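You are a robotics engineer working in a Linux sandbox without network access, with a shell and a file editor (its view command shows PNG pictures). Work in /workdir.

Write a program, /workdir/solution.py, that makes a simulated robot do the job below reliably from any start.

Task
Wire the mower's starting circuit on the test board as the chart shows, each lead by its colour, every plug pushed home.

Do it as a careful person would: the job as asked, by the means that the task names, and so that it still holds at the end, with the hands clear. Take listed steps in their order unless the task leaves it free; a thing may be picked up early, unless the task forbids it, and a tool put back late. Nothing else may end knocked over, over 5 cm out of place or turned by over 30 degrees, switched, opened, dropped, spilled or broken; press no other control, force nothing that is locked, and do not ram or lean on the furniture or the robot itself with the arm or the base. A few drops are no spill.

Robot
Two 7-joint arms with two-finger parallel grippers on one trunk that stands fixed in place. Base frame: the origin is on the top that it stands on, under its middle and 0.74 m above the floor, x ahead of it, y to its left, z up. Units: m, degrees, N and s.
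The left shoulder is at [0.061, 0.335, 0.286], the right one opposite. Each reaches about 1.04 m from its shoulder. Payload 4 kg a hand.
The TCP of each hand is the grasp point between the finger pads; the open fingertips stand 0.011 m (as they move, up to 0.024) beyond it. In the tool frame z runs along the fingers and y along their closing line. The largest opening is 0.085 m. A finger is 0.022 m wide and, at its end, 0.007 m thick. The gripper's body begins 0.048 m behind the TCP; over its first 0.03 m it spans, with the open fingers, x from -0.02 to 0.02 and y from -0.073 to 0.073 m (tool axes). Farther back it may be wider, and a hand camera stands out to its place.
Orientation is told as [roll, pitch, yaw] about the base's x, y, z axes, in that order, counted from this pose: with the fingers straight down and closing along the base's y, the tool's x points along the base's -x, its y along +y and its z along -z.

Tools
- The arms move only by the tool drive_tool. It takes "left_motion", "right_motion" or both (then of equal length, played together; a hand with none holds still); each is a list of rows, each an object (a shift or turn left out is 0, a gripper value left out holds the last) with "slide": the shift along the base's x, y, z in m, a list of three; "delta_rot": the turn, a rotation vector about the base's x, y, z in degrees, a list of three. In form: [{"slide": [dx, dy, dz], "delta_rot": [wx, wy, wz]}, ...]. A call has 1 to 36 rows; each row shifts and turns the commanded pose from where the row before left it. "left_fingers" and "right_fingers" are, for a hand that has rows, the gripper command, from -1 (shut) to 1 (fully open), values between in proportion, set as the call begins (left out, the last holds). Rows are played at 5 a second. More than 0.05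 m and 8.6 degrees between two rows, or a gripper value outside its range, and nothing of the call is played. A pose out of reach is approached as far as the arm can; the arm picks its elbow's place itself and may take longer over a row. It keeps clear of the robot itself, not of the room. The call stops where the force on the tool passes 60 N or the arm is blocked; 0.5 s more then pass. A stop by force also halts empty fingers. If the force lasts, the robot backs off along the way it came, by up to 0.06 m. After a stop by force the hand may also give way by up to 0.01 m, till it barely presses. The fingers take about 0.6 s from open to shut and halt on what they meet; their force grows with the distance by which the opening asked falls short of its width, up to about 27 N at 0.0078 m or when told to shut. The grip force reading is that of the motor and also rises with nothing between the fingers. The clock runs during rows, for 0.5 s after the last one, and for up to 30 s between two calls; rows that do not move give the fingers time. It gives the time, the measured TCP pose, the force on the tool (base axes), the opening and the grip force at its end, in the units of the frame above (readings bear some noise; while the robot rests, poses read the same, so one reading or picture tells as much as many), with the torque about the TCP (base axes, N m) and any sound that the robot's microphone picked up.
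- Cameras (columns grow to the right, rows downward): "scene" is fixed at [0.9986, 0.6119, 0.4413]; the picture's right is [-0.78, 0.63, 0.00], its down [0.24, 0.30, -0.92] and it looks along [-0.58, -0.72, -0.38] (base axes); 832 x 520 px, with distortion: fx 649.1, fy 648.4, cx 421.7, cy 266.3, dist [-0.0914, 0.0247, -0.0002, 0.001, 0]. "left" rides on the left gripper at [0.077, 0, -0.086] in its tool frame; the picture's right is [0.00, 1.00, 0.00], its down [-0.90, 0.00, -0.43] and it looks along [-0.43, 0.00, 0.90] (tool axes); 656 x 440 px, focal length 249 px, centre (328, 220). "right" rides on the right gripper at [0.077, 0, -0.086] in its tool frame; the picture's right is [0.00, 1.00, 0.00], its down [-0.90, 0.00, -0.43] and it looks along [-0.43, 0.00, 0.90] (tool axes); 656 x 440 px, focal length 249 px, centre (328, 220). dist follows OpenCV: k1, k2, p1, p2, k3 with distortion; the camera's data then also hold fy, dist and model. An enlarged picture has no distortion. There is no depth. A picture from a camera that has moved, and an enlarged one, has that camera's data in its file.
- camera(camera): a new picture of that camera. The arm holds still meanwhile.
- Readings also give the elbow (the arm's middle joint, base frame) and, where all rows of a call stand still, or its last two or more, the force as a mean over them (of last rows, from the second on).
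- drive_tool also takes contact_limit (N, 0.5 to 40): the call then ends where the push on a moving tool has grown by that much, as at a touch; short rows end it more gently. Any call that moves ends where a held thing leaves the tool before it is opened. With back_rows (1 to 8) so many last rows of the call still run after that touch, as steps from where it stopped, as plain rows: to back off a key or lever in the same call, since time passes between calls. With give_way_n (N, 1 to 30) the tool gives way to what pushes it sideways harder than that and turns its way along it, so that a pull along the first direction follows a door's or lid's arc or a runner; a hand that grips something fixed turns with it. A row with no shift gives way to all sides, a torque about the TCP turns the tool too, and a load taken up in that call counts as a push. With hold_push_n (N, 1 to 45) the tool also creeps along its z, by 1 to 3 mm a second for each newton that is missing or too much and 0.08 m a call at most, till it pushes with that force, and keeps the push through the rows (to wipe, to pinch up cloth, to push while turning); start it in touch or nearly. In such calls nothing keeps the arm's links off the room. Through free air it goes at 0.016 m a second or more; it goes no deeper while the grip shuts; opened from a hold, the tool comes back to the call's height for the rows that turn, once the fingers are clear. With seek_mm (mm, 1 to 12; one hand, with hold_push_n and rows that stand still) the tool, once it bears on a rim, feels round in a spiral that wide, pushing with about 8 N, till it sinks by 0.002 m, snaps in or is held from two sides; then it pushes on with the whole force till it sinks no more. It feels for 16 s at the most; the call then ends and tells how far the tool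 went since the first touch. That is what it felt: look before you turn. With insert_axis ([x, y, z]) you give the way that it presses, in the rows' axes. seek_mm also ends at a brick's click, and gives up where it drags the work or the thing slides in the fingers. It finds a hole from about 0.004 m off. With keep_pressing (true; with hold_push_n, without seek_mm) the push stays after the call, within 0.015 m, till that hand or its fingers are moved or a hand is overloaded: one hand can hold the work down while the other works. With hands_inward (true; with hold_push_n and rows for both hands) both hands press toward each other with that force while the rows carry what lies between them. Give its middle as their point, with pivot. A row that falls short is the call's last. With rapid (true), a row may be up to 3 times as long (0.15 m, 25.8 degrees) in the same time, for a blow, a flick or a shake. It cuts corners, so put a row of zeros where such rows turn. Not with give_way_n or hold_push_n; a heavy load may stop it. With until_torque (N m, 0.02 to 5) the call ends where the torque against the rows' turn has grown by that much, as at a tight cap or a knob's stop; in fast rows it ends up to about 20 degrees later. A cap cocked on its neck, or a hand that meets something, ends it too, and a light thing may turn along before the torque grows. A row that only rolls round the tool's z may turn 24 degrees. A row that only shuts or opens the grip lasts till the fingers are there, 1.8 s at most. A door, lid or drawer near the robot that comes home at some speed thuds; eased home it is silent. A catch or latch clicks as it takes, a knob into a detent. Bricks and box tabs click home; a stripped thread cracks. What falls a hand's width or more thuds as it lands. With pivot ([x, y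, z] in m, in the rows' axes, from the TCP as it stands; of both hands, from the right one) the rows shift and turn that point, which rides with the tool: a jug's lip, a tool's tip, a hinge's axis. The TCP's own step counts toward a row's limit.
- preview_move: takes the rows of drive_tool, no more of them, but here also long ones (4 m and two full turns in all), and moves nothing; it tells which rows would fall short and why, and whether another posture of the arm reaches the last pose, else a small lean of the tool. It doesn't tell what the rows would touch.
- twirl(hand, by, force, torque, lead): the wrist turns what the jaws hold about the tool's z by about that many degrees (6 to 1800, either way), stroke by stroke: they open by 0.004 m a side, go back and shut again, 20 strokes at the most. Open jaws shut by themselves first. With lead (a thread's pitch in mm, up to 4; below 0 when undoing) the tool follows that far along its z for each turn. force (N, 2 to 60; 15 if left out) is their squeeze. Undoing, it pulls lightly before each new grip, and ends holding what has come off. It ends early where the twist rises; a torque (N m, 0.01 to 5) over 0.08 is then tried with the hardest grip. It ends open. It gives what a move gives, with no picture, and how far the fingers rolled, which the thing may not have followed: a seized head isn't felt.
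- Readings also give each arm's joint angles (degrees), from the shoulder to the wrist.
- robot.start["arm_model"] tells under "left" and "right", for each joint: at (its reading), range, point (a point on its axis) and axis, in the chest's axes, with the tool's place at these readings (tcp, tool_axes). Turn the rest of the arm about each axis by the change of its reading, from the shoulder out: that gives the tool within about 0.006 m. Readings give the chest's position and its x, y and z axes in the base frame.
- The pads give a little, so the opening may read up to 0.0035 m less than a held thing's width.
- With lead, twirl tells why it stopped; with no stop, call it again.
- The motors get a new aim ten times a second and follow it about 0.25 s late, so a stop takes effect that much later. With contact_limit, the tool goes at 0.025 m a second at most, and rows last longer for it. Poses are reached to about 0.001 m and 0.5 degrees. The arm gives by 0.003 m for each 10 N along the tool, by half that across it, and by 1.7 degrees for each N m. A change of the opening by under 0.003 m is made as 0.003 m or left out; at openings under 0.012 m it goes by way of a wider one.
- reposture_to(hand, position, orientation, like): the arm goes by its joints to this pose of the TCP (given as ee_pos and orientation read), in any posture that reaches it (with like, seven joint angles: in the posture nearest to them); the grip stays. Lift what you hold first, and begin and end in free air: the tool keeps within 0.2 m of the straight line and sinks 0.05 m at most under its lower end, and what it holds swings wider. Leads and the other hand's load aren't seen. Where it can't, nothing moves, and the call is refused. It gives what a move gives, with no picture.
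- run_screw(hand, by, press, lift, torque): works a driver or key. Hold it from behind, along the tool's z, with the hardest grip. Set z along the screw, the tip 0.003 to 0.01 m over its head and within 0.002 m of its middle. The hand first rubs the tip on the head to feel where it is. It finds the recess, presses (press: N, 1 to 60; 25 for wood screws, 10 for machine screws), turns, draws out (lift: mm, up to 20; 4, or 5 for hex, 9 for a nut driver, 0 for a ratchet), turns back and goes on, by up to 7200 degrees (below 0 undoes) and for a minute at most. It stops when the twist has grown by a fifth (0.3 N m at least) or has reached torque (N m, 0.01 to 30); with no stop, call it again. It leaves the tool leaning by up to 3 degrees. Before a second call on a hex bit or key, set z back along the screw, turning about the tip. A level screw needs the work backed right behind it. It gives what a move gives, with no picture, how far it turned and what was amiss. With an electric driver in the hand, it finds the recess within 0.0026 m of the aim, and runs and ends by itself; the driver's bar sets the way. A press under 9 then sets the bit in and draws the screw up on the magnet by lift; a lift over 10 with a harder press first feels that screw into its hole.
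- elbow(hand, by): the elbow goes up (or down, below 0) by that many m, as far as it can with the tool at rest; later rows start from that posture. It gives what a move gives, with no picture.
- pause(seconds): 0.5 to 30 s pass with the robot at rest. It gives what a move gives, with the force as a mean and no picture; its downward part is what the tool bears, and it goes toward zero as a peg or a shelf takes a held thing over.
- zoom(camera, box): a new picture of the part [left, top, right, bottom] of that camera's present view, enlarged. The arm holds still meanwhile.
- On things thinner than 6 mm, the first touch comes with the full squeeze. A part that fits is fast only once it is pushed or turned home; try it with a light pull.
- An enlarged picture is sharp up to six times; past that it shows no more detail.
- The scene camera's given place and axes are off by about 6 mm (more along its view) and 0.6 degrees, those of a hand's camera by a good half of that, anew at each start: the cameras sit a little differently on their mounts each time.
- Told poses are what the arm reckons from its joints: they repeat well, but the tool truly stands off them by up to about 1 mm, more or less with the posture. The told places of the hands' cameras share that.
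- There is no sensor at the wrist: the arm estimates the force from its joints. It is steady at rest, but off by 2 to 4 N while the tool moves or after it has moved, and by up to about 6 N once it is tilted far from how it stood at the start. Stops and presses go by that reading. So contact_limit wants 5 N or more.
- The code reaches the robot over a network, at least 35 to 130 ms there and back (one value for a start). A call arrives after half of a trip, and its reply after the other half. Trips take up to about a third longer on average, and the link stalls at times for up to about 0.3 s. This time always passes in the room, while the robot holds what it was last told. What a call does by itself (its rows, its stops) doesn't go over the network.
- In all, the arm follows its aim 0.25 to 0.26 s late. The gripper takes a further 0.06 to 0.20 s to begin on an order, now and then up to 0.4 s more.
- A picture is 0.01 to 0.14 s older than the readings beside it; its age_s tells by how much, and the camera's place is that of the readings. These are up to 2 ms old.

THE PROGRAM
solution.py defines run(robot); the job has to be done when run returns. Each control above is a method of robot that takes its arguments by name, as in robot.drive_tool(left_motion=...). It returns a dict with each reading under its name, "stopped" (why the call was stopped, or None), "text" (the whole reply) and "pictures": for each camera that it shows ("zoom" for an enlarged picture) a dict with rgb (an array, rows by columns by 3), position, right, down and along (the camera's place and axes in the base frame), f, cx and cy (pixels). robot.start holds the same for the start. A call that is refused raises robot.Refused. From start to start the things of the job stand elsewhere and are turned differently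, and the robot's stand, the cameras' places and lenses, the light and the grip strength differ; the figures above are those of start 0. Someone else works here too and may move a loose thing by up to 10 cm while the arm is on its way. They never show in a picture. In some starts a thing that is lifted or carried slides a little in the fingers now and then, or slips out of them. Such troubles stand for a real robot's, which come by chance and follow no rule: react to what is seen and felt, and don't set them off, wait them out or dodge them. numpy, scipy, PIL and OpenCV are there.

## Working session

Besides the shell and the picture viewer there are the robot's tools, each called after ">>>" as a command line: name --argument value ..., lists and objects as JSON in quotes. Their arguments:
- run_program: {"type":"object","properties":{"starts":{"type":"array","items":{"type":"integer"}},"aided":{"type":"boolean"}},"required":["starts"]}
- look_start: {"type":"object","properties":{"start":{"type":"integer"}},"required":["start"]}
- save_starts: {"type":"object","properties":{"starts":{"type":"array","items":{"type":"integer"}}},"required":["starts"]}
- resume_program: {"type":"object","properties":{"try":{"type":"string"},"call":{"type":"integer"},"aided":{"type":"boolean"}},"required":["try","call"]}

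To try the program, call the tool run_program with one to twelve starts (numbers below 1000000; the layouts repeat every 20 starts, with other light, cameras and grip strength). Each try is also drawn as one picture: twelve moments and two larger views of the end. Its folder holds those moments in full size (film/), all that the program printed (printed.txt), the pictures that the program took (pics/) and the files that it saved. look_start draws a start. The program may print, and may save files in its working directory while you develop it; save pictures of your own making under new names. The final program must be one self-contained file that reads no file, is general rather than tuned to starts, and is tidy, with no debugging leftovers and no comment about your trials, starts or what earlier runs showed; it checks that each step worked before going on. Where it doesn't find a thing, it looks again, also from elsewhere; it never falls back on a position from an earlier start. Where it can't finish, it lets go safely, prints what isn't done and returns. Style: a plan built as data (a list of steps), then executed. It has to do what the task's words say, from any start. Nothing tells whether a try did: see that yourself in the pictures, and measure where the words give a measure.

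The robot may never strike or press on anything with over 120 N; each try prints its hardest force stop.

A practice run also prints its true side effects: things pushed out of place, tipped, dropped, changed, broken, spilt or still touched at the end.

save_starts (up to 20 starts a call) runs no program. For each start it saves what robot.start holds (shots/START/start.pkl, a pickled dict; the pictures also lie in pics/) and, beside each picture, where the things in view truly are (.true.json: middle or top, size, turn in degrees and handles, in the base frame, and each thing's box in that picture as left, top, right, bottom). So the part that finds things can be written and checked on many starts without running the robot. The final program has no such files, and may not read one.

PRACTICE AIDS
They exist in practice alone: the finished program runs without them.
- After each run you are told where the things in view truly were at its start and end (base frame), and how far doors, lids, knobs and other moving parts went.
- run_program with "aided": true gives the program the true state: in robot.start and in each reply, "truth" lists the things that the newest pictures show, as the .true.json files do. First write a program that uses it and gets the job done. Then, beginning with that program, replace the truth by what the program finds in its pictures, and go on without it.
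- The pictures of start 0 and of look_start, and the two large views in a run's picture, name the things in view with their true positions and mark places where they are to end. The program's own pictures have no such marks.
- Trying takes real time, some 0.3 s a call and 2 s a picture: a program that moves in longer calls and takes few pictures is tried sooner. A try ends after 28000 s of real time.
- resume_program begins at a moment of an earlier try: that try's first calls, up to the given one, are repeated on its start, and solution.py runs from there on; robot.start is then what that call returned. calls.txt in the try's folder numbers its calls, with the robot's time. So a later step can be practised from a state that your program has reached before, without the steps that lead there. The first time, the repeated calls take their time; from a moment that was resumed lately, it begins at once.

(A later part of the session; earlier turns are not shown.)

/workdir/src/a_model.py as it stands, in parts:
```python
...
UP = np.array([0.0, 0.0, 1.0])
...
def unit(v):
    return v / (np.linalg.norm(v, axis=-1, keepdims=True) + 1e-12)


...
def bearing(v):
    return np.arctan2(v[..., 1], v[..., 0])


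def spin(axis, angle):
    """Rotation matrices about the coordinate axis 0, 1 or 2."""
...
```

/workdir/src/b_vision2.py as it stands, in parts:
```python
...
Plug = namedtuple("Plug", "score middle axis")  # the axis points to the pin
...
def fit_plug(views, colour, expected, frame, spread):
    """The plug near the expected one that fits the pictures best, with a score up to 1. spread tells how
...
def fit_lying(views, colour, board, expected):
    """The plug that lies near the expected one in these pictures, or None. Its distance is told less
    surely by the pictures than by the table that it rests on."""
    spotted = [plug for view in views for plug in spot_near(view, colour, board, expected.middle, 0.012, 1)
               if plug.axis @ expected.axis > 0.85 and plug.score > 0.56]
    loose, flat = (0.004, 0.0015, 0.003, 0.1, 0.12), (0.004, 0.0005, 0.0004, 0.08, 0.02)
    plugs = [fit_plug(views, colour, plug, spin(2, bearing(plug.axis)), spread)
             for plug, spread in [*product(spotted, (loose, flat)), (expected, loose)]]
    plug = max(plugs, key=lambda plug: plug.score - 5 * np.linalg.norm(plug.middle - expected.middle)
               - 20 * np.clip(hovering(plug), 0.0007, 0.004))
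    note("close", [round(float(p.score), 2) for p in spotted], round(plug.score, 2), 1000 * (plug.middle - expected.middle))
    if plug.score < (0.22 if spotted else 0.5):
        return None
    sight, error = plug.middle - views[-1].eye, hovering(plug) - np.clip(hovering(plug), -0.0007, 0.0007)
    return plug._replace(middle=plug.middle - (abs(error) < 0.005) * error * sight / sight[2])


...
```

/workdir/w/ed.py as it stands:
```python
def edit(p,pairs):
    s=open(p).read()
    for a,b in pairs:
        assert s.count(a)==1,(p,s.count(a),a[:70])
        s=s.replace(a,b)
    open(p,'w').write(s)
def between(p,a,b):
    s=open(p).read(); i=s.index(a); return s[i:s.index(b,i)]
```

```bash
cd /workdir; cat src/f_job.py src/g_run.py | head -c 29500
```

```text
# ---------------------------------------------------------------------------------------------
# The job
# ---------------------------------------------------------------------------------------------

AREAS = [  # where plugs are sought, as corners in the board's frame: left, right, middle, far left, far right
    ((-0.2, 0.17), (0.25, 0.52)), ((-0.2, -0.52), (0.25, -0.17)), ((-0.2, -0.2), (0.25, 0.2)),
    ((-0.2, 0.5), (0.25, 0.74)), ((-0.2, -0.74), (0.25, -0.5))]
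SURE = 0.52  # the least score of a plug in an enlarged picture
CORD_ROOM = 0.068  # how far a cord has to keep from the axis of an arm's column


def distinct(plugs, least):
    """Of the plugs with at least this score, the best one at each place, the surest first."""
    kept = []
    for plug in sorted(plugs, key=lambda plug: -plug.score):
        if plug.score > least and all(np.linalg.norm(plug.middle - better.middle) > 0.01 for better in kept):
            kept.append(plug)
    return kept


class Job:
    """The steps of the job and what they have found out."""

    def __init__(self, robot):
        self.rig = Rig(robot)
        self.room = self.rig.room
        self.stations = []  # what the hands' cameras saw of the labels
        self.wiring = {}  # colour: its two sockets
        self.table = None
        self.sightings = {colour: [] for colour in COLOURS}  # where each lead's loose plugs were last seen
        self.failures = dict.fromkeys(COLOURS, 0)
        self.failed = []  # the moves that have gone wrong with a plug in the fingers
        self.shifts = Counter()  # how often each lead has been laid down in another place
        self.askew = 0  # how often in a row a plug has turned out to lie otherwise than was thought
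        self.outcomes = dict.fromkeys(SOCKETS, "gone")  # how each socket's plug stands: "home", "proud", "unsure" or "gone"
        self.blocked = set()  # the sockets where something has kept a plug from going home
        self.inspected = False  # whether nothing has been handled since the plugs were last looked at

    def raise_hands(self):
        for hand in HANDS:
            self.rig.shift(hand, UP * max(0.0, 0.34 - self.rig.pose(hand)[0][2]), step=0.03, opening=OPEN)

    def find_board(self):
        """Guesses from the scene camera where the board is and makes sure of it from above."""
        rig = self.rig
        for attempt in range(2):
            scene = View(rig.call("camera", camera="scene")["pictures"]["scene"])
            for _, guess in guess_board(scene):
                place = placed(guess, grid([-0.13, 0.13], [-0.25, 0.25], [0.05]))
                try:
                    hand = rig.look_at(place, 0.42)
                except Trouble:
                    continue
                board, score = match_board(rig.picture(hand, place, 0.08), guess)
                note("board", guess, board, score)
                if score > 0.5:
                    self.room.board = board
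                    return
            for hand in HANDS:
                rig.park(hand)
        raise Trouble("the board wasn't found")

    def study_chart(self):
        """Finds the chart behind the board and reads which sockets each lead joins."""
        rig, room, seen, rotations = self.rig, self.room, {}, []
        near = np.r_[placed(room.board, [-0.2, 0, 0])[:2], room.board[2]]
        for attempt in range(7):
            places = grid([-0.3, 0, 0.3], [0, 0.15, 0.3])
            if seen:
                unread = [place for name, place in CHART_TERMINALS.items() if name not in seen]
                places = np.r_[places * [0.6, 1], np.resize(unread or places, (27, 2)) + np.tile(span(0.02, 0.02), 9)[:, None]]
            facing = spin(2, near[2]) @ spin(1, 45 * DEG) @ UP
            hand = rig.look_at(placed(near, on_chart(*places.T)), 0.5, toward=facing, unlike=rotations[-2:] if attempt > 1 else [])
            rotations.append(rig.pose(hand)[1])
            chart, score = find_chart(rig.picture(hand), near, (0.12, 0.25), 20 * DEG, 0.005)
            note("chart", near, chart, score)
            if score < 0.35 and not seen:
                continue
            near = chart if score > 0.35 else near
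            view = rig.picture(hand, placed(near, on_chart(*grid([-0.21, 0.21], [0, 0.3]).T)), 0.02)
            near = find_chart(view, near, (0.018, 0.03), 4 * DEG, 0.002)[0]
            seen.update(read_chart(view, near))
            room.chart = near if seen else None
            wiring = {colour: [name for name in seen if seen[name] == colour] for colour in COLOURS}
            note(room.chart, len(seen))
            if all(len(sockets) == 2 for sockets in wiring.values()):
                self.wiring = wiring
                return
        raise Trouble("the chart couldn't be read")

    def calibrate_camera(self, hand):
        """Measures the sockets' labels from several sides, which gives the board's pose and the camera's mount."""
        rig, room, rotations = self.rig, self.room, []
        halves = [[name for name in SOCKETS if SOCKETS[name][1] * side > 0] for side in (1, -1)]
        own = placed(room.board, [SOCKETS[name] for name in halves[HANDS.index(hand)]])
        for side in np.radians([0, 90, 180, 270, 45, 225, 315]):
            rig.look_at(own, 0.23, [hand], unit(heading(side) + 1.7 * UP), rotations[-2:])
            rotations.append(rig.pose(hand)[1])
            pictures = []
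            for names in halves:
                labels = placed(room.board, label_edges(names)[0])
                if rig.lens_shows(hand, labels).mean() > 0.6:
                    view = rig.picture(hand, labels, 0.02)
                    board, score = match_near(view, room.board, names)
                    note("labels", hand, score, board - room.board)
                    if score > 0.7:
                        pictures.append((view, measure_labels(view, board)))
            if pictures:
                self.stations.append((hand, pictures))
            count = sum(name == hand for name, _ in self.stations)
            if count >= 4:
                board, mounts, _ = calibrate(room.board, rig.mounts, self.stations)
                self.stations = [(name, [(view, measure_labels(view, board, 0.001)) for view, _ in pictures])
                                 for name, pictures in self.stations]
                room.board, rig.mounts, miss = calibrate(board, mounts, self.stations)
                note("calibrated", room.board, rig.mounts, miss)
                if miss < 0.08 * count:
                    return
        raise Trouble(f"the {hand} camera couldn't be calibrated")

    # ---- finding a lead ----

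    def search(self, low, high, colours, toward=UP):
        """Looks at the table between two corners in the board's frame and gives the plugs there, by colour."""
        rig, room, spotted = self.rig, self.room, {colour: [] for colour in colours}
        place = placed(room.board, grid(*np.linspace(low, high, 4).T, [0.0]))
        hand = rig.look_at(place[room.tall_things(place, "left") > 0], 0.38, toward=toward)
        view = rig.picture(hand)
        steep = np.linalg.norm((self.table.points - view.eye)[..., :2], axis=-1) < 1.3 * view.eye[2]
        self.table.update(view, room.in_sight(view, hand, self.table.points) & steep)
        counts = np.ceil(np.subtract(high, low) / 0.25)
        size = np.subtract(high, low) / counts
        for corner in low + size * grid(*map(np.arange, counts)):
            points = raster(room.board, corner - 0.04, corner + size + 0.04, 0.001)
            view = rig.picture(hand, points[::20, ::20].reshape(-1, 3), 0.015)
            allowed = np.zeros(points.shape[:2], bool)
            inner = points[35:-35, 35:-35]
            allowed[35:-35, 35:-35] = room.in_sight(view, hand, inner) & (inner[..., 2] < 0.02)
            for colour in colours:
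                spotted[colour] += spot_plugs(view, colour, points, allowed, 4)
        return {colour: distinct([self.confirm(hand, colour, plug) for plug in distinct(plugs, 0.52)[:4]], SURE)
                for colour, plugs in spotted.items()}

    def confirm(self, hand, colour, plug):
        """The plug that was spotted, as an enlarged picture shows it."""
        view = self.rig.picture(hand, plug.middle, 0.05)
        spotted = spot_near(view, colour, self.room.board, plug.middle, 0.008, 1)[0]
        fitted = fit_plug([view], colour, spotted, spin(2, bearing(spotted.axis)), (0.002, 0.001, 0.0005, 0.08, 0.04))
        dev_found(self, colour, plug, spotted, fitted)
        return fitted._replace(score=(spotted.score + fitted.score) / 2)

    def survey_table(self):
        """Maps the table on both sides of the board and notes where the leads lie."""
        self.table = Table(self.room.board)
        for low, high in AREAS[:2]:
            for colour, plugs in self.search(low, high, COLOURS).items():
                self.sightings[colour] = distinct(self.sightings[colour] + plugs, SURE)[:2]

    def locate(self, colour):
        """The lead's loose plugs, as far as they are found: sought where they were last seen and then all round."""
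        anchors, areas, plugs = [self.room.socket(name) for name in self.seated(colour)], list(AREAS), []
        attempt = self.failures[colour]
        centres = anchors + [plug.middle for plug in self.sightings[colour]]
        if centres:
            centre = relative(self.room.board, np.array(centres))[:, :2].mean(0)
            areas = [area for area in areas if box_distance(centre, *area) < (0.25 if anchors else 1)]
            areas.sort(key=lambda area: box_distance(centre, *area))
        if self.sightings[colour]:
            seen = relative(self.room.board, np.array(centres[len(anchors):]))[:, :2].mean(0)
            areas.insert(0, (seen - 0.12, seen + 0.12))
        for low, high in areas:
            toward = unit(UP + 0.5 * min(attempt, 1) * heading(self.room.board[2] + 2.2 * (attempt - 1)))
            try:
                plugs = distinct(plugs + self.search(low, high, [colour], toward)[colour], SURE)
            except Trouble:
                continue
            ends = anchors or [plug.middle for plug in plugs[:1]]
            plugs = [plug for plug in plugs if np.linalg.norm(plug.middle - ends[0]) < self.length(colour)]
            plugs = plugs[:2 - len(anchors)]
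            if len(plugs + anchors) == 2:
                break
        if not plugs:
            raise Stuck("no loose plug of it was found")
        self.sightings[colour] = plugs
        return plugs

    # ---- wiring ----

    def seated(self, colour):
        return [name for name in self.wiring[colour] if name in self.room.plugged]

    def length(self, colour):
        return np.linalg.norm(np.subtract(*[SOCKETS[name] for name in self.wiring[colour]])) + LEAD_SPARE

    def planner(self, colour, partner):
        return Planner(self.rig, self.table, colour, self.length(colour), partner, self.failed, min(0.6 * self.failures[colour], 2.5))

    def partner_of(self, colour, socket):
        """The state of the lead's plug in its other socket, if it is there."""
        return next((upright(self.room.socket(name)) for name in self.seated(colour) if name != socket), None)

    @contextmanager
    def grasp(self, move, colour):
        """A hand's work on a plug, which ends with the plug set down and the hand clear, come what may."""
        if move.hand is None:
            raise Stuck("no way was found to handle its plug")
        note("move", move.hand, round(move.cost, 1), dev_state(move.states[GRIPPED]), dev_state(move.states[-1]))
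        grasp, upset, self.inspected = Grasp(self.rig, move, colour, self.askew), True, False
        try:
            yield grasp
            upset, self.askew = False, 0
        finally:
            self.failed += [move] * (upset and bool(grasp.trail))
            grasp.let_go(upset)

    @contextmanager
    def handling(self, socket):
        """While a hand works on the plug in this socket, that plug doesn't count as being in its way."""
        self.room.plugged.discard(socket)
        try:
            yield
        finally:
            self.record(socket, self.outcomes[socket])

    def record(self, socket, outcome):
        self.outcomes[socket] = outcome
        (self.room.plugged.discard if outcome == "gone" else self.room.plugged.add)(socket)

    def doubt(self, socket):
        self.outcomes[socket] = self.outcomes[socket].replace("home", "unsure")

    def is_done(self, colour):
        return all(self.outcomes[name] == "home" for name in self.wiring[colour])

    def wire(self, colour):
        """Puts both plugs of this lead home in their sockets. Where a plug stays out of reach, it lays the lead out anew."""
        stuck, measured = 0, []
        for _ in range(14):
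            dev_checkpoint(self)
            try:
                if self.rig.sounds["pop"]:
                    self.inspect()
                if self.is_done(colour):
                    return
                known, measured = measured, []
                doubted = [name for name in self.wiring[colour] if self.outcomes[name] in ("proud", "unsure")]
                if doubted:
                    self.mend(colour, doubted[0])
                elif stuck >= 3:
                    self.lay_out(colour, known)
                    stuck = 0
                else:
                    stuck = 0 if self.advance(colour, known or self.locate(colour)) else stuck + 1
            except Askew as trouble:
                note("TROUBLE", trouble)
                self.askew += 1
                plugs = sorted(self.sightings[colour], key=lambda plug: np.linalg.norm(plug.middle - trouble.plug.middle))
                measured = self.sightings[colour] = ([trouble.plug] + plugs[1:])[:2 - len(self.seated(colour))]
            except Trouble as trouble:
                note("TROUBLE", trouble)
                self.failures[colour] += 1
                stuck = stuck + 1.5 * isinstance(trouble, Stuck) if stuck < 3 else 1.5
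                dev_failure(self)
        if not self.is_done(colour):
            raise Trouble("it took too many attempts")

    def free_sockets(self, colour):
        return [name for name in self.wiring[colour] if name not in self.room.plugged]

    def planner_for(self, colour, plugs, plug):
        """The planner for one of the lead's loose plugs."""
        mate = plugs[-1] if plug is plugs[0] else plugs[0]
        return self.planner(colour, self.partner_of(colour, None) if self.seated(colour) else state_of(mate))

    def options(self, colour, plugs):
        """What could be done next with the lead's loose plugs: the cost beside the move's own, the socket,
        or None where the plug is only laid in a better place, and how to plan the move."""
        free, options = self.free_sockets(colour), []
        for plug in plugs:
            planner, state = self.planner_for(colour, plugs, plug), state_of(plug)
            for socket in free:
                toll = 0.0 if planner.anchored else planner.aftermath(state, planner.partner, socket) + planner.chance(1)[0]
                options.append((toll, socket, partial(planner.to_socket, state, socket)))
            toll = 5 + 2 * self.shifts[colour] if planner.anchored else 3.5 + self.shifts[colour]
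            options.append((toll, None, partial(planner.to_spot, state, free)))
        return sorted(options, key=lambda option: option[0])

    def advance(self, colour, plugs):
        """Puts one more plug of the lead into its socket, or lays it where that can be done better. Tells which."""
        least, move, socket = np.inf, NO_MOVE, None
        for toll, name, plan in self.options(colour, plugs):
            if toll + 1 < least:  # hardly a move costs less
                option = plan()
                note("   option", name, round(toll, 1), round(option.cost, 1), option.hand)
                if toll + option.cost < least:
                    least, move, socket = toll + option.cost, option, name
        if move.hand is None:
            self.tow(colour, plugs)
            return False
        with self.grasp(move, colour) as grasp:
            grasp.take()
            grasp.carry()
            if socket is None:
                self.lay_down(grasp)
            else:
                self.seat(grasp, socket)
        dev_seated(self, grasp, socket)
        return socket is not None

    def lay_down(self, grasp):
        end = grasp.move.states[-1]
        grasp.lower(end)
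        self.shifts[grasp.colour] += 1
        self.sightings[grasp.colour] = [Plug(1, end[:3] - back * heading(end[3]), heading(end[3])) for back in (0, 0.1)]

    def tow(self, colour, plugs):
        """Where none of these plugs can be gripped: takes one by the cord behind it, and lays it where it can."""
        rig, room, plug, views = self.rig, self.room, plugs[self.failures[colour] % len(plugs)], []
        outward = bearing(plug.middle - placed(room.board, np.clip(relative(room.board, plug.middle), -0.08, 0.08)))
        stretch = plug.middle - 0.05 * plug.axis + grid([-0.04, 0.04], [-0.04, 0.04], [0.07])
        for side, slant in np.radians([(0, 10), (60, 45), (-60, 45)]):
            hand = rig.look_at(np.r_[stretch, plug_ends(plug)], 0.25, toward=spin(2, outward + side) @ spin(1, slant) @ UP)
            views.append(rig.picture(hand, np.r_[stretch, plug_ends(plug)], 0.04))
        pieces = [piece for piece in trace_cord(views, colour, plug, room.board) if piece.middle[2] > 0.01]
        handles = [raised(state_of(piece), -0.004) for piece in pieces if not stands_up(state_of(piece))]
        note("handles", [dev_state(handle) for handle in handles])
        if not handles:
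            raise Stuck("neither its plug nor its cord can be gripped")
        move = self.planner_for(colour, plugs, plug).to_spot(state_of(plug), self.free_sockets(colour), handles)
        with self.grasp(move, colour) as grasp:
            grasp.take_cord()
            grasp.carry()
            self.lay_down(grasp)

    def seat(self, grasp, socket):
        """Plugs the held plug in. Where it snaps and yet stands proud, it has caught a cord: then it is pulled out
        and the socket is swept. Where it doesn't snap, it is left for another push."""
        for _ in range(2):
            hole, snaps = grasp.enter(socket, socket in self.blocked), self.rig.sounds["snap"]
            pose, self.outcomes[socket] = grasp.pose_for(hole + UP * (PLUG_FACE + 0.004), -UP), "proud"
            outcome = grasp.push_home(hole, grasp.push_in(hole))
            dev_scan(grasp, hole)
            if outcome == "gone":
                self.record(socket, outcome)
                raise Trouble(f"its plug isn't felt in {socket}")
            if outcome == "home" or grasp.weak or self.rig.sounds["snap"] == snaps:
                self.blocked.discard(socket)
                return self.record(socket, outcome)
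            self.blocked.add(socket)
            grasp.pull_out(hole, pose)
            self.record(socket, "gone")
        raise Trouble(f"its plug doesn't go home in {socket}")

    def mend(self, colour, socket):
        """Feels a plug that may not be home and pushes it again. If that doesn't do, it plugs it in anew."""
        planner, hole = self.planner(colour, self.partner_of(colour, socket)), self.room.socket(socket)
        with self.handling(socket), self.grasp(planner.to_standing(socket), colour) as grasp:
            grasp.reach()
            self.outcomes[socket] = grasp.push_home(hole, self.outcomes[socket] == "unsure") if grasp.feels_plug(hole) else "gone"
        if self.outcomes[socket] == "proud":
            self.blocked.add(socket)
            self.draw_out(colour, socket, again=True)

    def draw_out(self, colour, socket, again=False):
        """Pulls the plug out of this socket. With again it is plugged in anew, if there is a way;
        else it is laid on the table, with the whole lead if that is loose."""
        state, planner = upright(self.room.socket(socket)), self.planner(colour, self.partner_of(colour, socket))
        with self.handling(socket):
            move = planner.to_socket(raised(state, 0.004), socket) if again else NO_MOVE
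            if move.hand is None:
                again, move = False, planner.to_spot(state, [socket]) if planner.anchored else planner.lay_out(state, self.wiring[colour])
            try:
                with self.grasp(move, colour) as grasp:
                    grasp.take()
                    self.outcomes[socket] = "gone"
                    grasp.carry()
                    self.seat(grasp, socket) if again else self.lay_down(grasp)
            except Trouble:
                self.outcomes[socket] = "unsure"  # it may have been put back
                raise

    def lay_out(self, colour, known):
        """Lifts the whole lead by a plug that can be reached and lays it out on bare table."""
        for socket in self.seated(colour):
            return self.draw_out(colour, socket)
        plugs, planner = known or self.locate(colour), self.planner(colour, None)
        move = best_move(planner.lay_out(state_of(plug), self.wiring[colour]) for plug in plugs)
        if move.hand is None:
            return self.tow(colour, plugs)
        with self.grasp(move, colour) as grasp:
            grasp.take()
            grasp.carry()
            self.lay_down(grasp)

    # ---- finishing ----

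    def cords_near(self, foot, colours):
        """Looks from all round at an arm's column, and tells which of these cords come near its turning part."""
        rig, room = self.rig, self.room
        front = bearing(min((room.socket(name) - foot for name in SOCKETS), key=np.linalg.norm))
        radius, angle, height = grid(np.arange(0.052, CORD_ROOM, 0.003), span(120 * DEG, 2 * DEG), np.arange(0.13, 0.27, 0.002)).T
        points = foot + radius[:, None] * heading(front + angle) + height[:, None] * UP
        least, sights = np.full((len(colours), len(points)), np.inf), 0
        for side in np.radians([75, 25, -25, -75]):
            facing = foot + CORD_ROOM * heading(front + side + span(1.2, 0.6))[:, None] + np.outer([0.11, 0.17, 0.23], UP)
            try:
                hand = rig.look_at(facing.reshape(-1, 3), 0.28, toward=unit(heading(front + side) + 0.8 * UP))
            except Trouble:
                continue
            view = rig.picture(hand, facing.reshape(-1, 3), 0.03)
            seen, gauges = room.in_sight(view, hand, points), [cord_gauge(view, colour, points.mean(0), 0.0015) for colour in colours]
            least = np.minimum(least, [np.where(seen, gauge(points), np.inf) for gauge in gauges])
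            sights = sights + seen
        found = (least > 0.25) & (sights >= 3)
        note("near", {c: (radius[row].min().round(3), int(row.sum()), points[row][0].round(3)) for c, row in zip(colours, found) if row.any()}, (sights >= 3).mean())
        return [colour for colour, row in zip(colours, found) if row.any()]

    def dress(self, hand):
        """Where a cord leans on this arm's column, swings it away by turning its plugs in their sockets."""
        room, foot = self.room, self.rig.arms[hand].shoulder * [1, 1, 0]
        colours = [colour for colour in COLOURS if colour != "black" and self.is_done(colour) and self.length(colour) > sum(
            np.linalg.norm(room.socket(name)[:2] - foot[:2]) - CORD_ROOM + 0.035 for name in self.wiring[colour])]
        for attempt in range(3 * bool(colours and not self.inspected)):
            near = self.cords_near(foot, colours)
            if not near or self.rig.sounds["pop"]:
                return
            for colour in near:
                self.swing(colour, foot, attempt == 1)

    def swing(self, colour, foot, by_nearer):
        """Twists the lead by one of its plugs so that its cord swings away from this place."""
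        room = self.room
        nearer, farther = sorted(self.wiring[colour], key=lambda name: np.linalg.norm(room.socket(name) - foot))
        side = np.cross(room.socket(farther) - room.socket(nearer), foot - room.socket(nearer))[2]
        for socket in (nearer, farther) if by_nearer else (farther, nearer):
            with self.handling(socket):
                move = self.planner(colour, self.partner_of(colour, socket)).to_standing(socket, 0.003, -25 * DEG * np.sign(side))
                note("swing", socket, move.cost)
                if move.cost < 5:
                    with self.grasp(move, colour) as grasp:
                        grasp.reach()
                        return grasp.twist(6)

    def inspect(self):
        """Looks at the plugs in the board from up to three sides, and doubts those that no picture shows in place.
        After a pop that this doesn't account for, it doubts them all."""
        rig, room = self.rig, self.room
        if self.inspected and not rig.sounds["pop"]:
            return
        unseen, popped = {name: colour for colour in COLOURS for name in self.seated(colour)}, rig.sounds.pop("pop", 0)
        for side in np.radians([0, 40, -40]):
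            homes = {name: Plug(0, room.socket(name) + UP * PLUG_FACE, -UP) for name in unseen}
            if homes:
                toward = unit(heading(room.board[2] + side) + 0.7 * UP)
                hand = rig.look_at(np.array([home.middle for home in homes.values()]), 0.33, toward=toward)
            for name, home in homes.items():
                view = rig.picture(hand, plug_ends(home), 0.02)
                plug = fit_plug([view], unseen[name], home, np.eye(3)[:, [2, 0, 1]], (0.003, 0.0007, 0.0007, 0.02, 0.02))
                dev_inspect(self, view, name, unseen[name], home, plug)
                if plug.score > max(0.38, find_socket(view, room.socket(name))[1] + 0.15):
                    del unseen[name]
        for name in room.plugged if popped and not unseen else unseen:
            self.doubt(name)
        self.inspected = True

    def park(self):
        for hand in HANDS:
            self.rig.park(hand)

    def report(self):
        """Prints what isn't done."""
        undone = [colour for colour in COLOURS if not (self.wiring and self.is_done(colour))]
        for colour in undone:
            print(f"Not done: the {colour} lead isn't known to be home in both its sockets.")
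        if not undone:
            print("All four leads are wired as the chart shows.")


# ---------------------------------------------------------------------------------------------
# The plan
# ---------------------------------------------------------------------------------------------

Step = namedtuple("Step", "what action arguments vital", defaults=((), False))
PREPARATION = [
    Step("raise the hands", Job.raise_hands),
    Step("find the board", Job.find_board, vital=True),
    Step("read the chart", Job.study_chart, vital=True),
    *[Step(f"calibrate the {hand} camera", Job.calibrate_camera, (hand,), True) for hand in HANDS],
    Step("survey the table", Job.survey_table, vital=True),
]
ROUND = [  # a step that finds its work done does nothing
    *[Step(f"wire the {colour} lead", Job.wire, (colour,)) for colour in COLOURS],
    *[Step(f"keep the cords off the {hand} arm", Job.dress, (hand,)) for hand in HANDS],
    Step("inspect the plugs", Job.inspect),
]
PLAN = PREPARATION + 3 * ROUND
ENDING = [Step("park the hands", Job.park, vital=True), Step("report", Job.report)]


def perform(job, step):
    """Does the step, a vital one in up to three goes. Tells whether the plan can go on."""
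    for _ in range(3 if step.vital else 1):
        try:
            step.action(job, *step.arguments)
            return True
        except Exception as error:
            print(f"Couldn't {step.what}: {error}")
    return not step.vital


def run(robot):
    job = Job(robot)
    for step in PLAN:
        if not perform(job, step):
            break
    for step in ENDING:
        perform(job, step)
```

```bash
cd /workdir; cat w/t65.py; sed -n 240,262p src/b_vision2.py; nproc
```

```text
import sys,re,time
exec(open('/workdir/w/dev.py').read().split("if __name__")[0])
note=lambda *a:None
part=int(sys.argv[1]); rnd=np.random.default_rng(1); out=[]
for k,d in enumerate(sorted(glob.glob('/workdir/runs/04[12]_*'))):
    if k%2!=part or '041_start808' in d or '041_start815' in d: continue
    N=open(d+'/notes.txt').read().split('\n'); L=None
    for i,l in enumerate(N):
        e=re.search(r'\[(\d+) t.*lying (\S+) err\(along,y,w\) \[(.*?)\] tilt (\S+) true tilt (\S+)',l)
        if not e or not (float(e.group(2))<0.47 or np.abs(np.array(e.group(3).split(),float)).max()>2.5 or rnd.random()<0.1): continue
        c=int(e.group(1)); L=L or load(d)
        es=[x for x in L if c-3<=x['call']<=c and 'look_closely' in x['tag']]; views=[viewof(x) for x in es]
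        col=re.search(r'wire the (\w+)',[x for x in N[:i] if '== wire' in x][-1]).group(1)
        st=np.array(eval(re.findall(r'\[[^]]*\]',[x for x in N[:i] if '] move' in x][-1])[1])); st[3:7]*=DEG
        t=time.time(); p=fit_lying(views,col,es[0]['board'],Plug(0,st[:3],plug_frames(st)[:,0]))
        if p is None: print(d[-12:],c,'None'); continue
        ce=p.middle+0.004*p.axis; cc=min(true_plugs(es[-1]['truth'],col),key=lambda t:np.linalg.norm(t[0]-ce))[0]
        y=es[-1]['pose'][1][:,1]; fr=np.c_[p.axis,y,np.cross(p.axis,y)]
        print(d[-12:],c,col,'old',e.group(2),e.group(3),'t',e.group(4),'| new',round(float(p.score),2),np.round(1000*(ce-cc)@fr,1),'t',round(float(np.degrees(np.arccos(abs(p.axis[2]))))),'true',e.group(5),round(time.time()-t,1),flush=True)
        """Middles, axes and directions to the near side, for shifts along the frame and turns in the fingers."""
        cos, sin = np.cos(x[:, 3:]), np.sin(x[:, 3:])
        return expected.middle + x[:, :3] @ frame, cos * expected.axis + sin * near, cos * near - sin * expected.axis

    def merits(x, blur):
        middles, axes, nears = (part[:, None, None] for part in plugs(x))
        pixels = view.project(middles + along * axes + radius * (np.cos(arc) * nears + np.sin(arc) * side))
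        normals = unit(np.gradient(pixels, axis=2))[..., ::-1] * [-1, 1]
        normals *= np.sign(normals[0, 0, 7] @ onward)
        smooth = blurred(image, max(0.7, blur * scale))
        slopes = sum(view.sample(cv2.Sobel(smooth, -1, 1 - k, k), pixels) * normals[..., k, None] for k in (0, 1))
        slopes = slopes.reshape(len(x), -1, 3, 5, 4).mean(3) * max(0.7, blur * scale) / 6
        edges, face = np.linalg.norm(slopes[..., :3], axis=-1), -slopes[:, 0, :, 3]
        face = 0.5 if colour == "black" else (face / (np.abs(face) + 0.03)).mean(1)  # where its colour ends
        return ((edges / (edges + 0.03) * weights[..., 0]).sum((1, 2)) + 0.3 * face
                - 0.03 * np.log1p((x / [0.0015, 0.0025, 0.0008, 6 * DEG]) ** 2).sum(1))

    tries, finds = grid([0], span(0.006, 0.0002), [0], span(18 * DEG, 0.75 * DEG)), []
    for row in best_apart(np.c_[tries[:, 1], 0.018 * tries[:, 3], tries], merits(tries, 0.00017), 6, 0.0007):
        x = row[2:]
        for size, blur in ((1, 0.00014), (0.6, 0.0001), (0.4, 0.00007), (0.2, 0.00007)):
            others = np.r_[[x], x + size * random.normal(size=(250, 4)) * [0.002, 0.0002, 0.0005, 0.8 * DEG]]
            merit = merits(others, blur)
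2
```

```bash
cd /workdir; cp -r src w/src_ctx16; (python3 w/t65.py 0 > w/o0_old.txt 2>&1 &  python3 w/t65.py 1 > w/o1_old.txt 2>&1; wait)
python3 - <<'E'
exec(open('w/ed.py').read())
edit('src/b_vision2.py',[('''    plugs = [fit_plug(views, colour, plug, spin(2, bearing(plug.axis)), spread)
             for plug, spread in [*product(spotted, (loose, flat)), (expected, loose)]]
''','''    tipped = [Plug(0, plug.middle + 0.0045 * unit(views[-1].eye - plug.middle), unit(plug.axis - 0.32 * UP)) for plug in spotted]
    plugs = [fit_plug(views, colour, plug, spin(2, bearing(plug.axis)), spread)
             for plug, spread in [*product(spotted, (loose, flat)), *product(tipped + [expected], [loose])]]
''')])
E
(python3 w/t65.py 0 > w/o0.txt 2>&1 &  python3 w/t65.py 1 > w/o1.txt 2>&1; wait); diff <(cat w/o0_old.txt w/o1_old.txt | sed 's/ [0-9.]*$//') <(cat w/o0.txt w/o1.txt| sed 's/ [0-9.]*$//'); cat w/o0.txt w/o1.txt | wc -l; tail -3 w/o0.txt
```

```text
1c1
< 041_start802 489 blue old 0.56 -0.1  0.2 -0.3 t 70.3 | new 0.56 [-0.4  0.2  0.1] t 70 true 71
---
> 041_start802 489 blue old 0.56 -0.1  0.2 -0.3 t 70.3 | new 0.57 [-0.4  0.2  0.2] t 70 true 71
6c6
< 041_start809 412 blue old 0.53  1.7  0.4 -2.1 t 86.9 | new 0.52 [ 1.2  0.5 -1.6] t 90 true 94
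---
> 041_start809 412 blue old 0.53  1.7  0.4 -2.1 t 86.9 | new 0.56 [ 0.4  0.3 -1.6] t 89 true 94
8,9c8,9
< 041_start809 597 blue old 0.4  0.8 -0.2  1.  t 85.0 | new 0.38 [ 0.4 -0.2 -2.1] t 90 true 78
< 041_start809 629 blue old 0.6 -0.5 -0.3 -2.2 t 88.6 | new 0.6 [-1.  -0.1 -0.6] t 90 true 90
---
> 041_start809 597 blue old 0.4  0.8 -0.2  1.  t 85.0 | new 0.43 [ 0.2 -0.2 -0.6] t 78 true 78
> 041_start809 629 blue old 0.6 -0.5 -0.3 -2.2 t 88.6 | new 0.61 [-0.9 -0.3 -0.5] t 88 true 90
11,14c11,14
< 041_start811 293 blue old 0.68 0.3 0.  0.1 t 90.0 | new 0.68 [0.4 0.  0. ] t 90 true 90
< 042_start902 184 red old 0.7 -0.4  0.  -0.9 t 89.4 | new 0.69 [-0.7 -0.  -0.6] t 90 true 90
< 042_start902 437 blue old 0.37 -0.3 -0.5  1.1 t 86.3 | new 0.33 [-0.8 -0.4 -2.8] t 90 true 71
< 042_start905 397 blue old 0.63 -0.2  0.2 -0.8 t 80.6 | new 0.63 [-0.3  0.2 -0.8] t 81 true 80
---
> 041_start811 293 blue old 0.68 0.3 0.  0.1 t 90.0 | new 0.69 [ 0.2  0.  -0. ] t 90 true 90
> 042_start902 184 red old 0.7 -0.4  0.  -0.9 t 89.4 | new 0.7 [-0.8  0.  -0.5] t 89 true 90
> 042_start902 437 blue old 0.37 -0.3 -0.5  1.1 t 86.3 | new 0.4 [-0.6 -0.4 -0.6] t 72 true 71
> 042_start905 397 blue old 0.63 -0.2  0.2 -0.8 t 80.6 | new 0.64 [-0.1  0.2 -0.9] t 81 true 80
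16,18c16,18
< 042_start905 522 black old 0.35 -0.8 -2.8  1.7 t 83.8 | new 0.35 [-0.2 -2.7  1.1] t 83 true 90
< 042_start907 369 blue old 0.65  1.3 -0.  -1.2 t 80.6 | new 0.65 [ 1.  -0.  -0.9] t 81 true 81
< 042_start909 382 blue old 0.68  0.5 -0.1 -1.4 t 89.5 | new 0.68 [-0.4 -0.1 -0.6] t 90 true 90
---
> 042_start905 522 black old 0.35 -0.8 -2.8  1.7 t 83.8 | new 0.4 [-3.9 -2.6  1.7] t 71 true 90
> 042_start907 369 blue old 0.65  1.3 -0.  -1.2 t 80.6 | new 0.66 [ 1.  -0.  -0.9] t 81 true 81
> 042_start909 382 blue old 0.68  0.5 -0.1 -1.4 t 89.5 | new 0.7 [-0.4 -0.1 -0.5] t 89 true 90
20c20
< 042_start915 360 blue old 0.67 -0.   0.7 -0.1 t 90.0 | new 0.67 [-0.   0.7 -0.1] t 90 true 90
---
> 042_start915 360 blue old 0.67 -0.   0.7 -0.1 t 90.0 | new 0.68 [-0.2  0.7 -0. ] t 89 true 90
23c23
< 041_start804 629 black old 0.53  2.  -0.1 -1.6 t 88.9 | new 0.53 [ 0.9 -0.1 -0.5] t 89 true 90
---
> 041_start804 629 black old 0.53  2.  -0.1 -1.6 t 88.9 | new 0.54 [ 1.  -0.1 -0.5] t 89 true 90
27c27
< 041_start812 393 red old 0.67 -0.5 -0.1 -0.1 t 83.3 | new 0.67 [-0.5 -0.1 -0.1] t 83 true 84
---
> 041_start812 393 red old 0.67 -0.5 -0.1 -0.1 t 83.3 | new 0.68 [-0.5 -0.2  0. ] t 82 true 84
29,30c29,30
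< 041_start812 518 blue old 0.43 -0.  -0.2 -0.6 t 82.0 | new 0.43 [-0.1 -0.2 -1. ] t 83 true 71
< 041_start812 579 blue old 0.58  2.7 -0.   4.8 t 87.7 | new 0.59 [1.8 0.1 1.7] t 90 true 84
---
> 041_start812 518 blue old 0.43 -0.  -0.2 -0.6 t 82.0 | new 0.49 [-0.5 -0.2 -0.3] t 71 true 71
> 041_start812 579 blue old 0.58  2.7 -0.   4.8 t 87.7 | new 0.59 [ 1.7 -0.1  1.1] t 87 true 84
33c33
< 042_start904 144 yellow old 0.72 -0.  -0.1 -1.6 t 87.5 | new 0.72 [-0.4 -0.1 -1.3] t 88 true 87
---
> 042_start904 144 yellow old 0.72 -0.  -0.1 -1.6 t 87.5 | new 0.74 [-0.4 -0.1 -1.1] t 86 true 87
37,38c37,38
< 042_start908 179 yellow old 0.72  0.8  0.1 -0.7 t 83.5 | new 0.72 [ 0.7  0.1 -0.5] t 83 true 84
< 042_start908 443 black old 0.41 -1.7 -3.6  0.4 t 78.5 | new 0.41 [-2.6 -3.7  0.8] t 79 true 90
---
> 042_start908 179 yellow old 0.72  0.8  0.1 -0.7 t 83.5 | new 0.72 [ 0.7  0.1 -0.5] t 84 true 84
> 042_start908 443 black old 0.41 -1.7 -3.6  0.4 t 78.5 | new 0.44 [-2.  -3.6  1.1] t 78 true 90
42c42
< 042_start910 95 yellow old 0.72  1.   0.4 -1.2 t 89.3 | new 0.72 [ 0.6  0.4 -0.5] t 89 true 90
---
> 042_start910 95 yellow old 0.72  1.   0.4 -1.2 t 89.3 | new 0.73 [ 0.5  0.4 -0.5] t 89 true 90
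47c47
< 042_start912 397 blue old 0.37 0.7 0.4 2.  t 89.5 | new 0.33 [ 0.4  0.6 -2.9] t 90 true 71
---
> 042_start912 397 blue old 0.37 0.7 0.4 2.  t 89.5 | new 0.39 [-0.2  0.7 -0.9] t 73 true 71
50,52c50,52
< 042_start916 471 black old 0.41 -0.5 -1.8 -1.5 t 84.6 | new 0.42 [-1.5 -2.   0.4] t 82 true 90
< 042_start916 512 black old 0.36  0.2 -3.1  0.6 t 81.2 | new 0.38 [ 0.6 -3.5  0.9] t 82 true 90
< 042_start916 518 black old 0.38 -0.9 -2.8  0.1 t 77.7 | new 0.39 [-1.9 -2.9  1.4] t 76 true 90
---
> 042_start916 471 black old 0.41 -0.5 -1.8 -1.5 t 84.6 | new 0.47 [-4.4 -2.5  1.5] t 71 true 90
> 042_start916 512 black old 0.36  0.2 -3.1  0.6 t 81.2 | new 0.43 [-3.3 -3.3  1.9] t 71 true 90
> 042_start916 518 black old 0.38 -0.9 -2.8  0.1 t 77.7 | new 0.4 [-2.6 -3.   1.4] t 74 true 90
52
042_start909 382 blue old 0.68  0.5 -0.1 -1.4 t 89.5 | new 0.7 [-0.4 -0.1 -0.5] t 89 true 90 1.4
042_start909 425 blue old 0.39 -0.3  3.5  2.9 t 82.1 | new 0.39 [0.2 3.5 2.1] t 82 true 89 0.9
042_start915 360 blue old 0.67 -0.   0.7 -0.1 t 90.0 | new 0.68 [-0.2  0.7 -0. ] t 89 true 90 1.3
```

```bash
cd /workdir; python3 - <<'E'
exec(open('w/ed.py').read())
edit('src/b_vision2.py',[('''    tipped = [Plug(0, plug.middle + 0.0045 * unit(views[-1].eye - plug.middle), unit(plug.axis - 0.32 * UP)) for plug in spotted]
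''','''    tipped = [Plug(0, plug.middle + 0.0045 * unit(views[-1].eye - plug.middle), unit(plug.axis - 0.32 * UP))
              for plug in spotted if colour != "black"]  # a black plug with its shadow would pass for a tipped one
''')])
E
python3 build.py; python3 -m pyflakes solution.py 2>&1 | head; wc -l solution.py; awk '{ if (length>140) print NR": "length }' solution.py | head -20; cp -r src w/src_043; cp solution.py w/final_v2.py; grep -n "note\|dev_" solution.py
```

```text
python3.13: No module named pyflakes
2421 solution.py
2069:        """Maps the table on both sides of the board and notes where the leads lie."""
```

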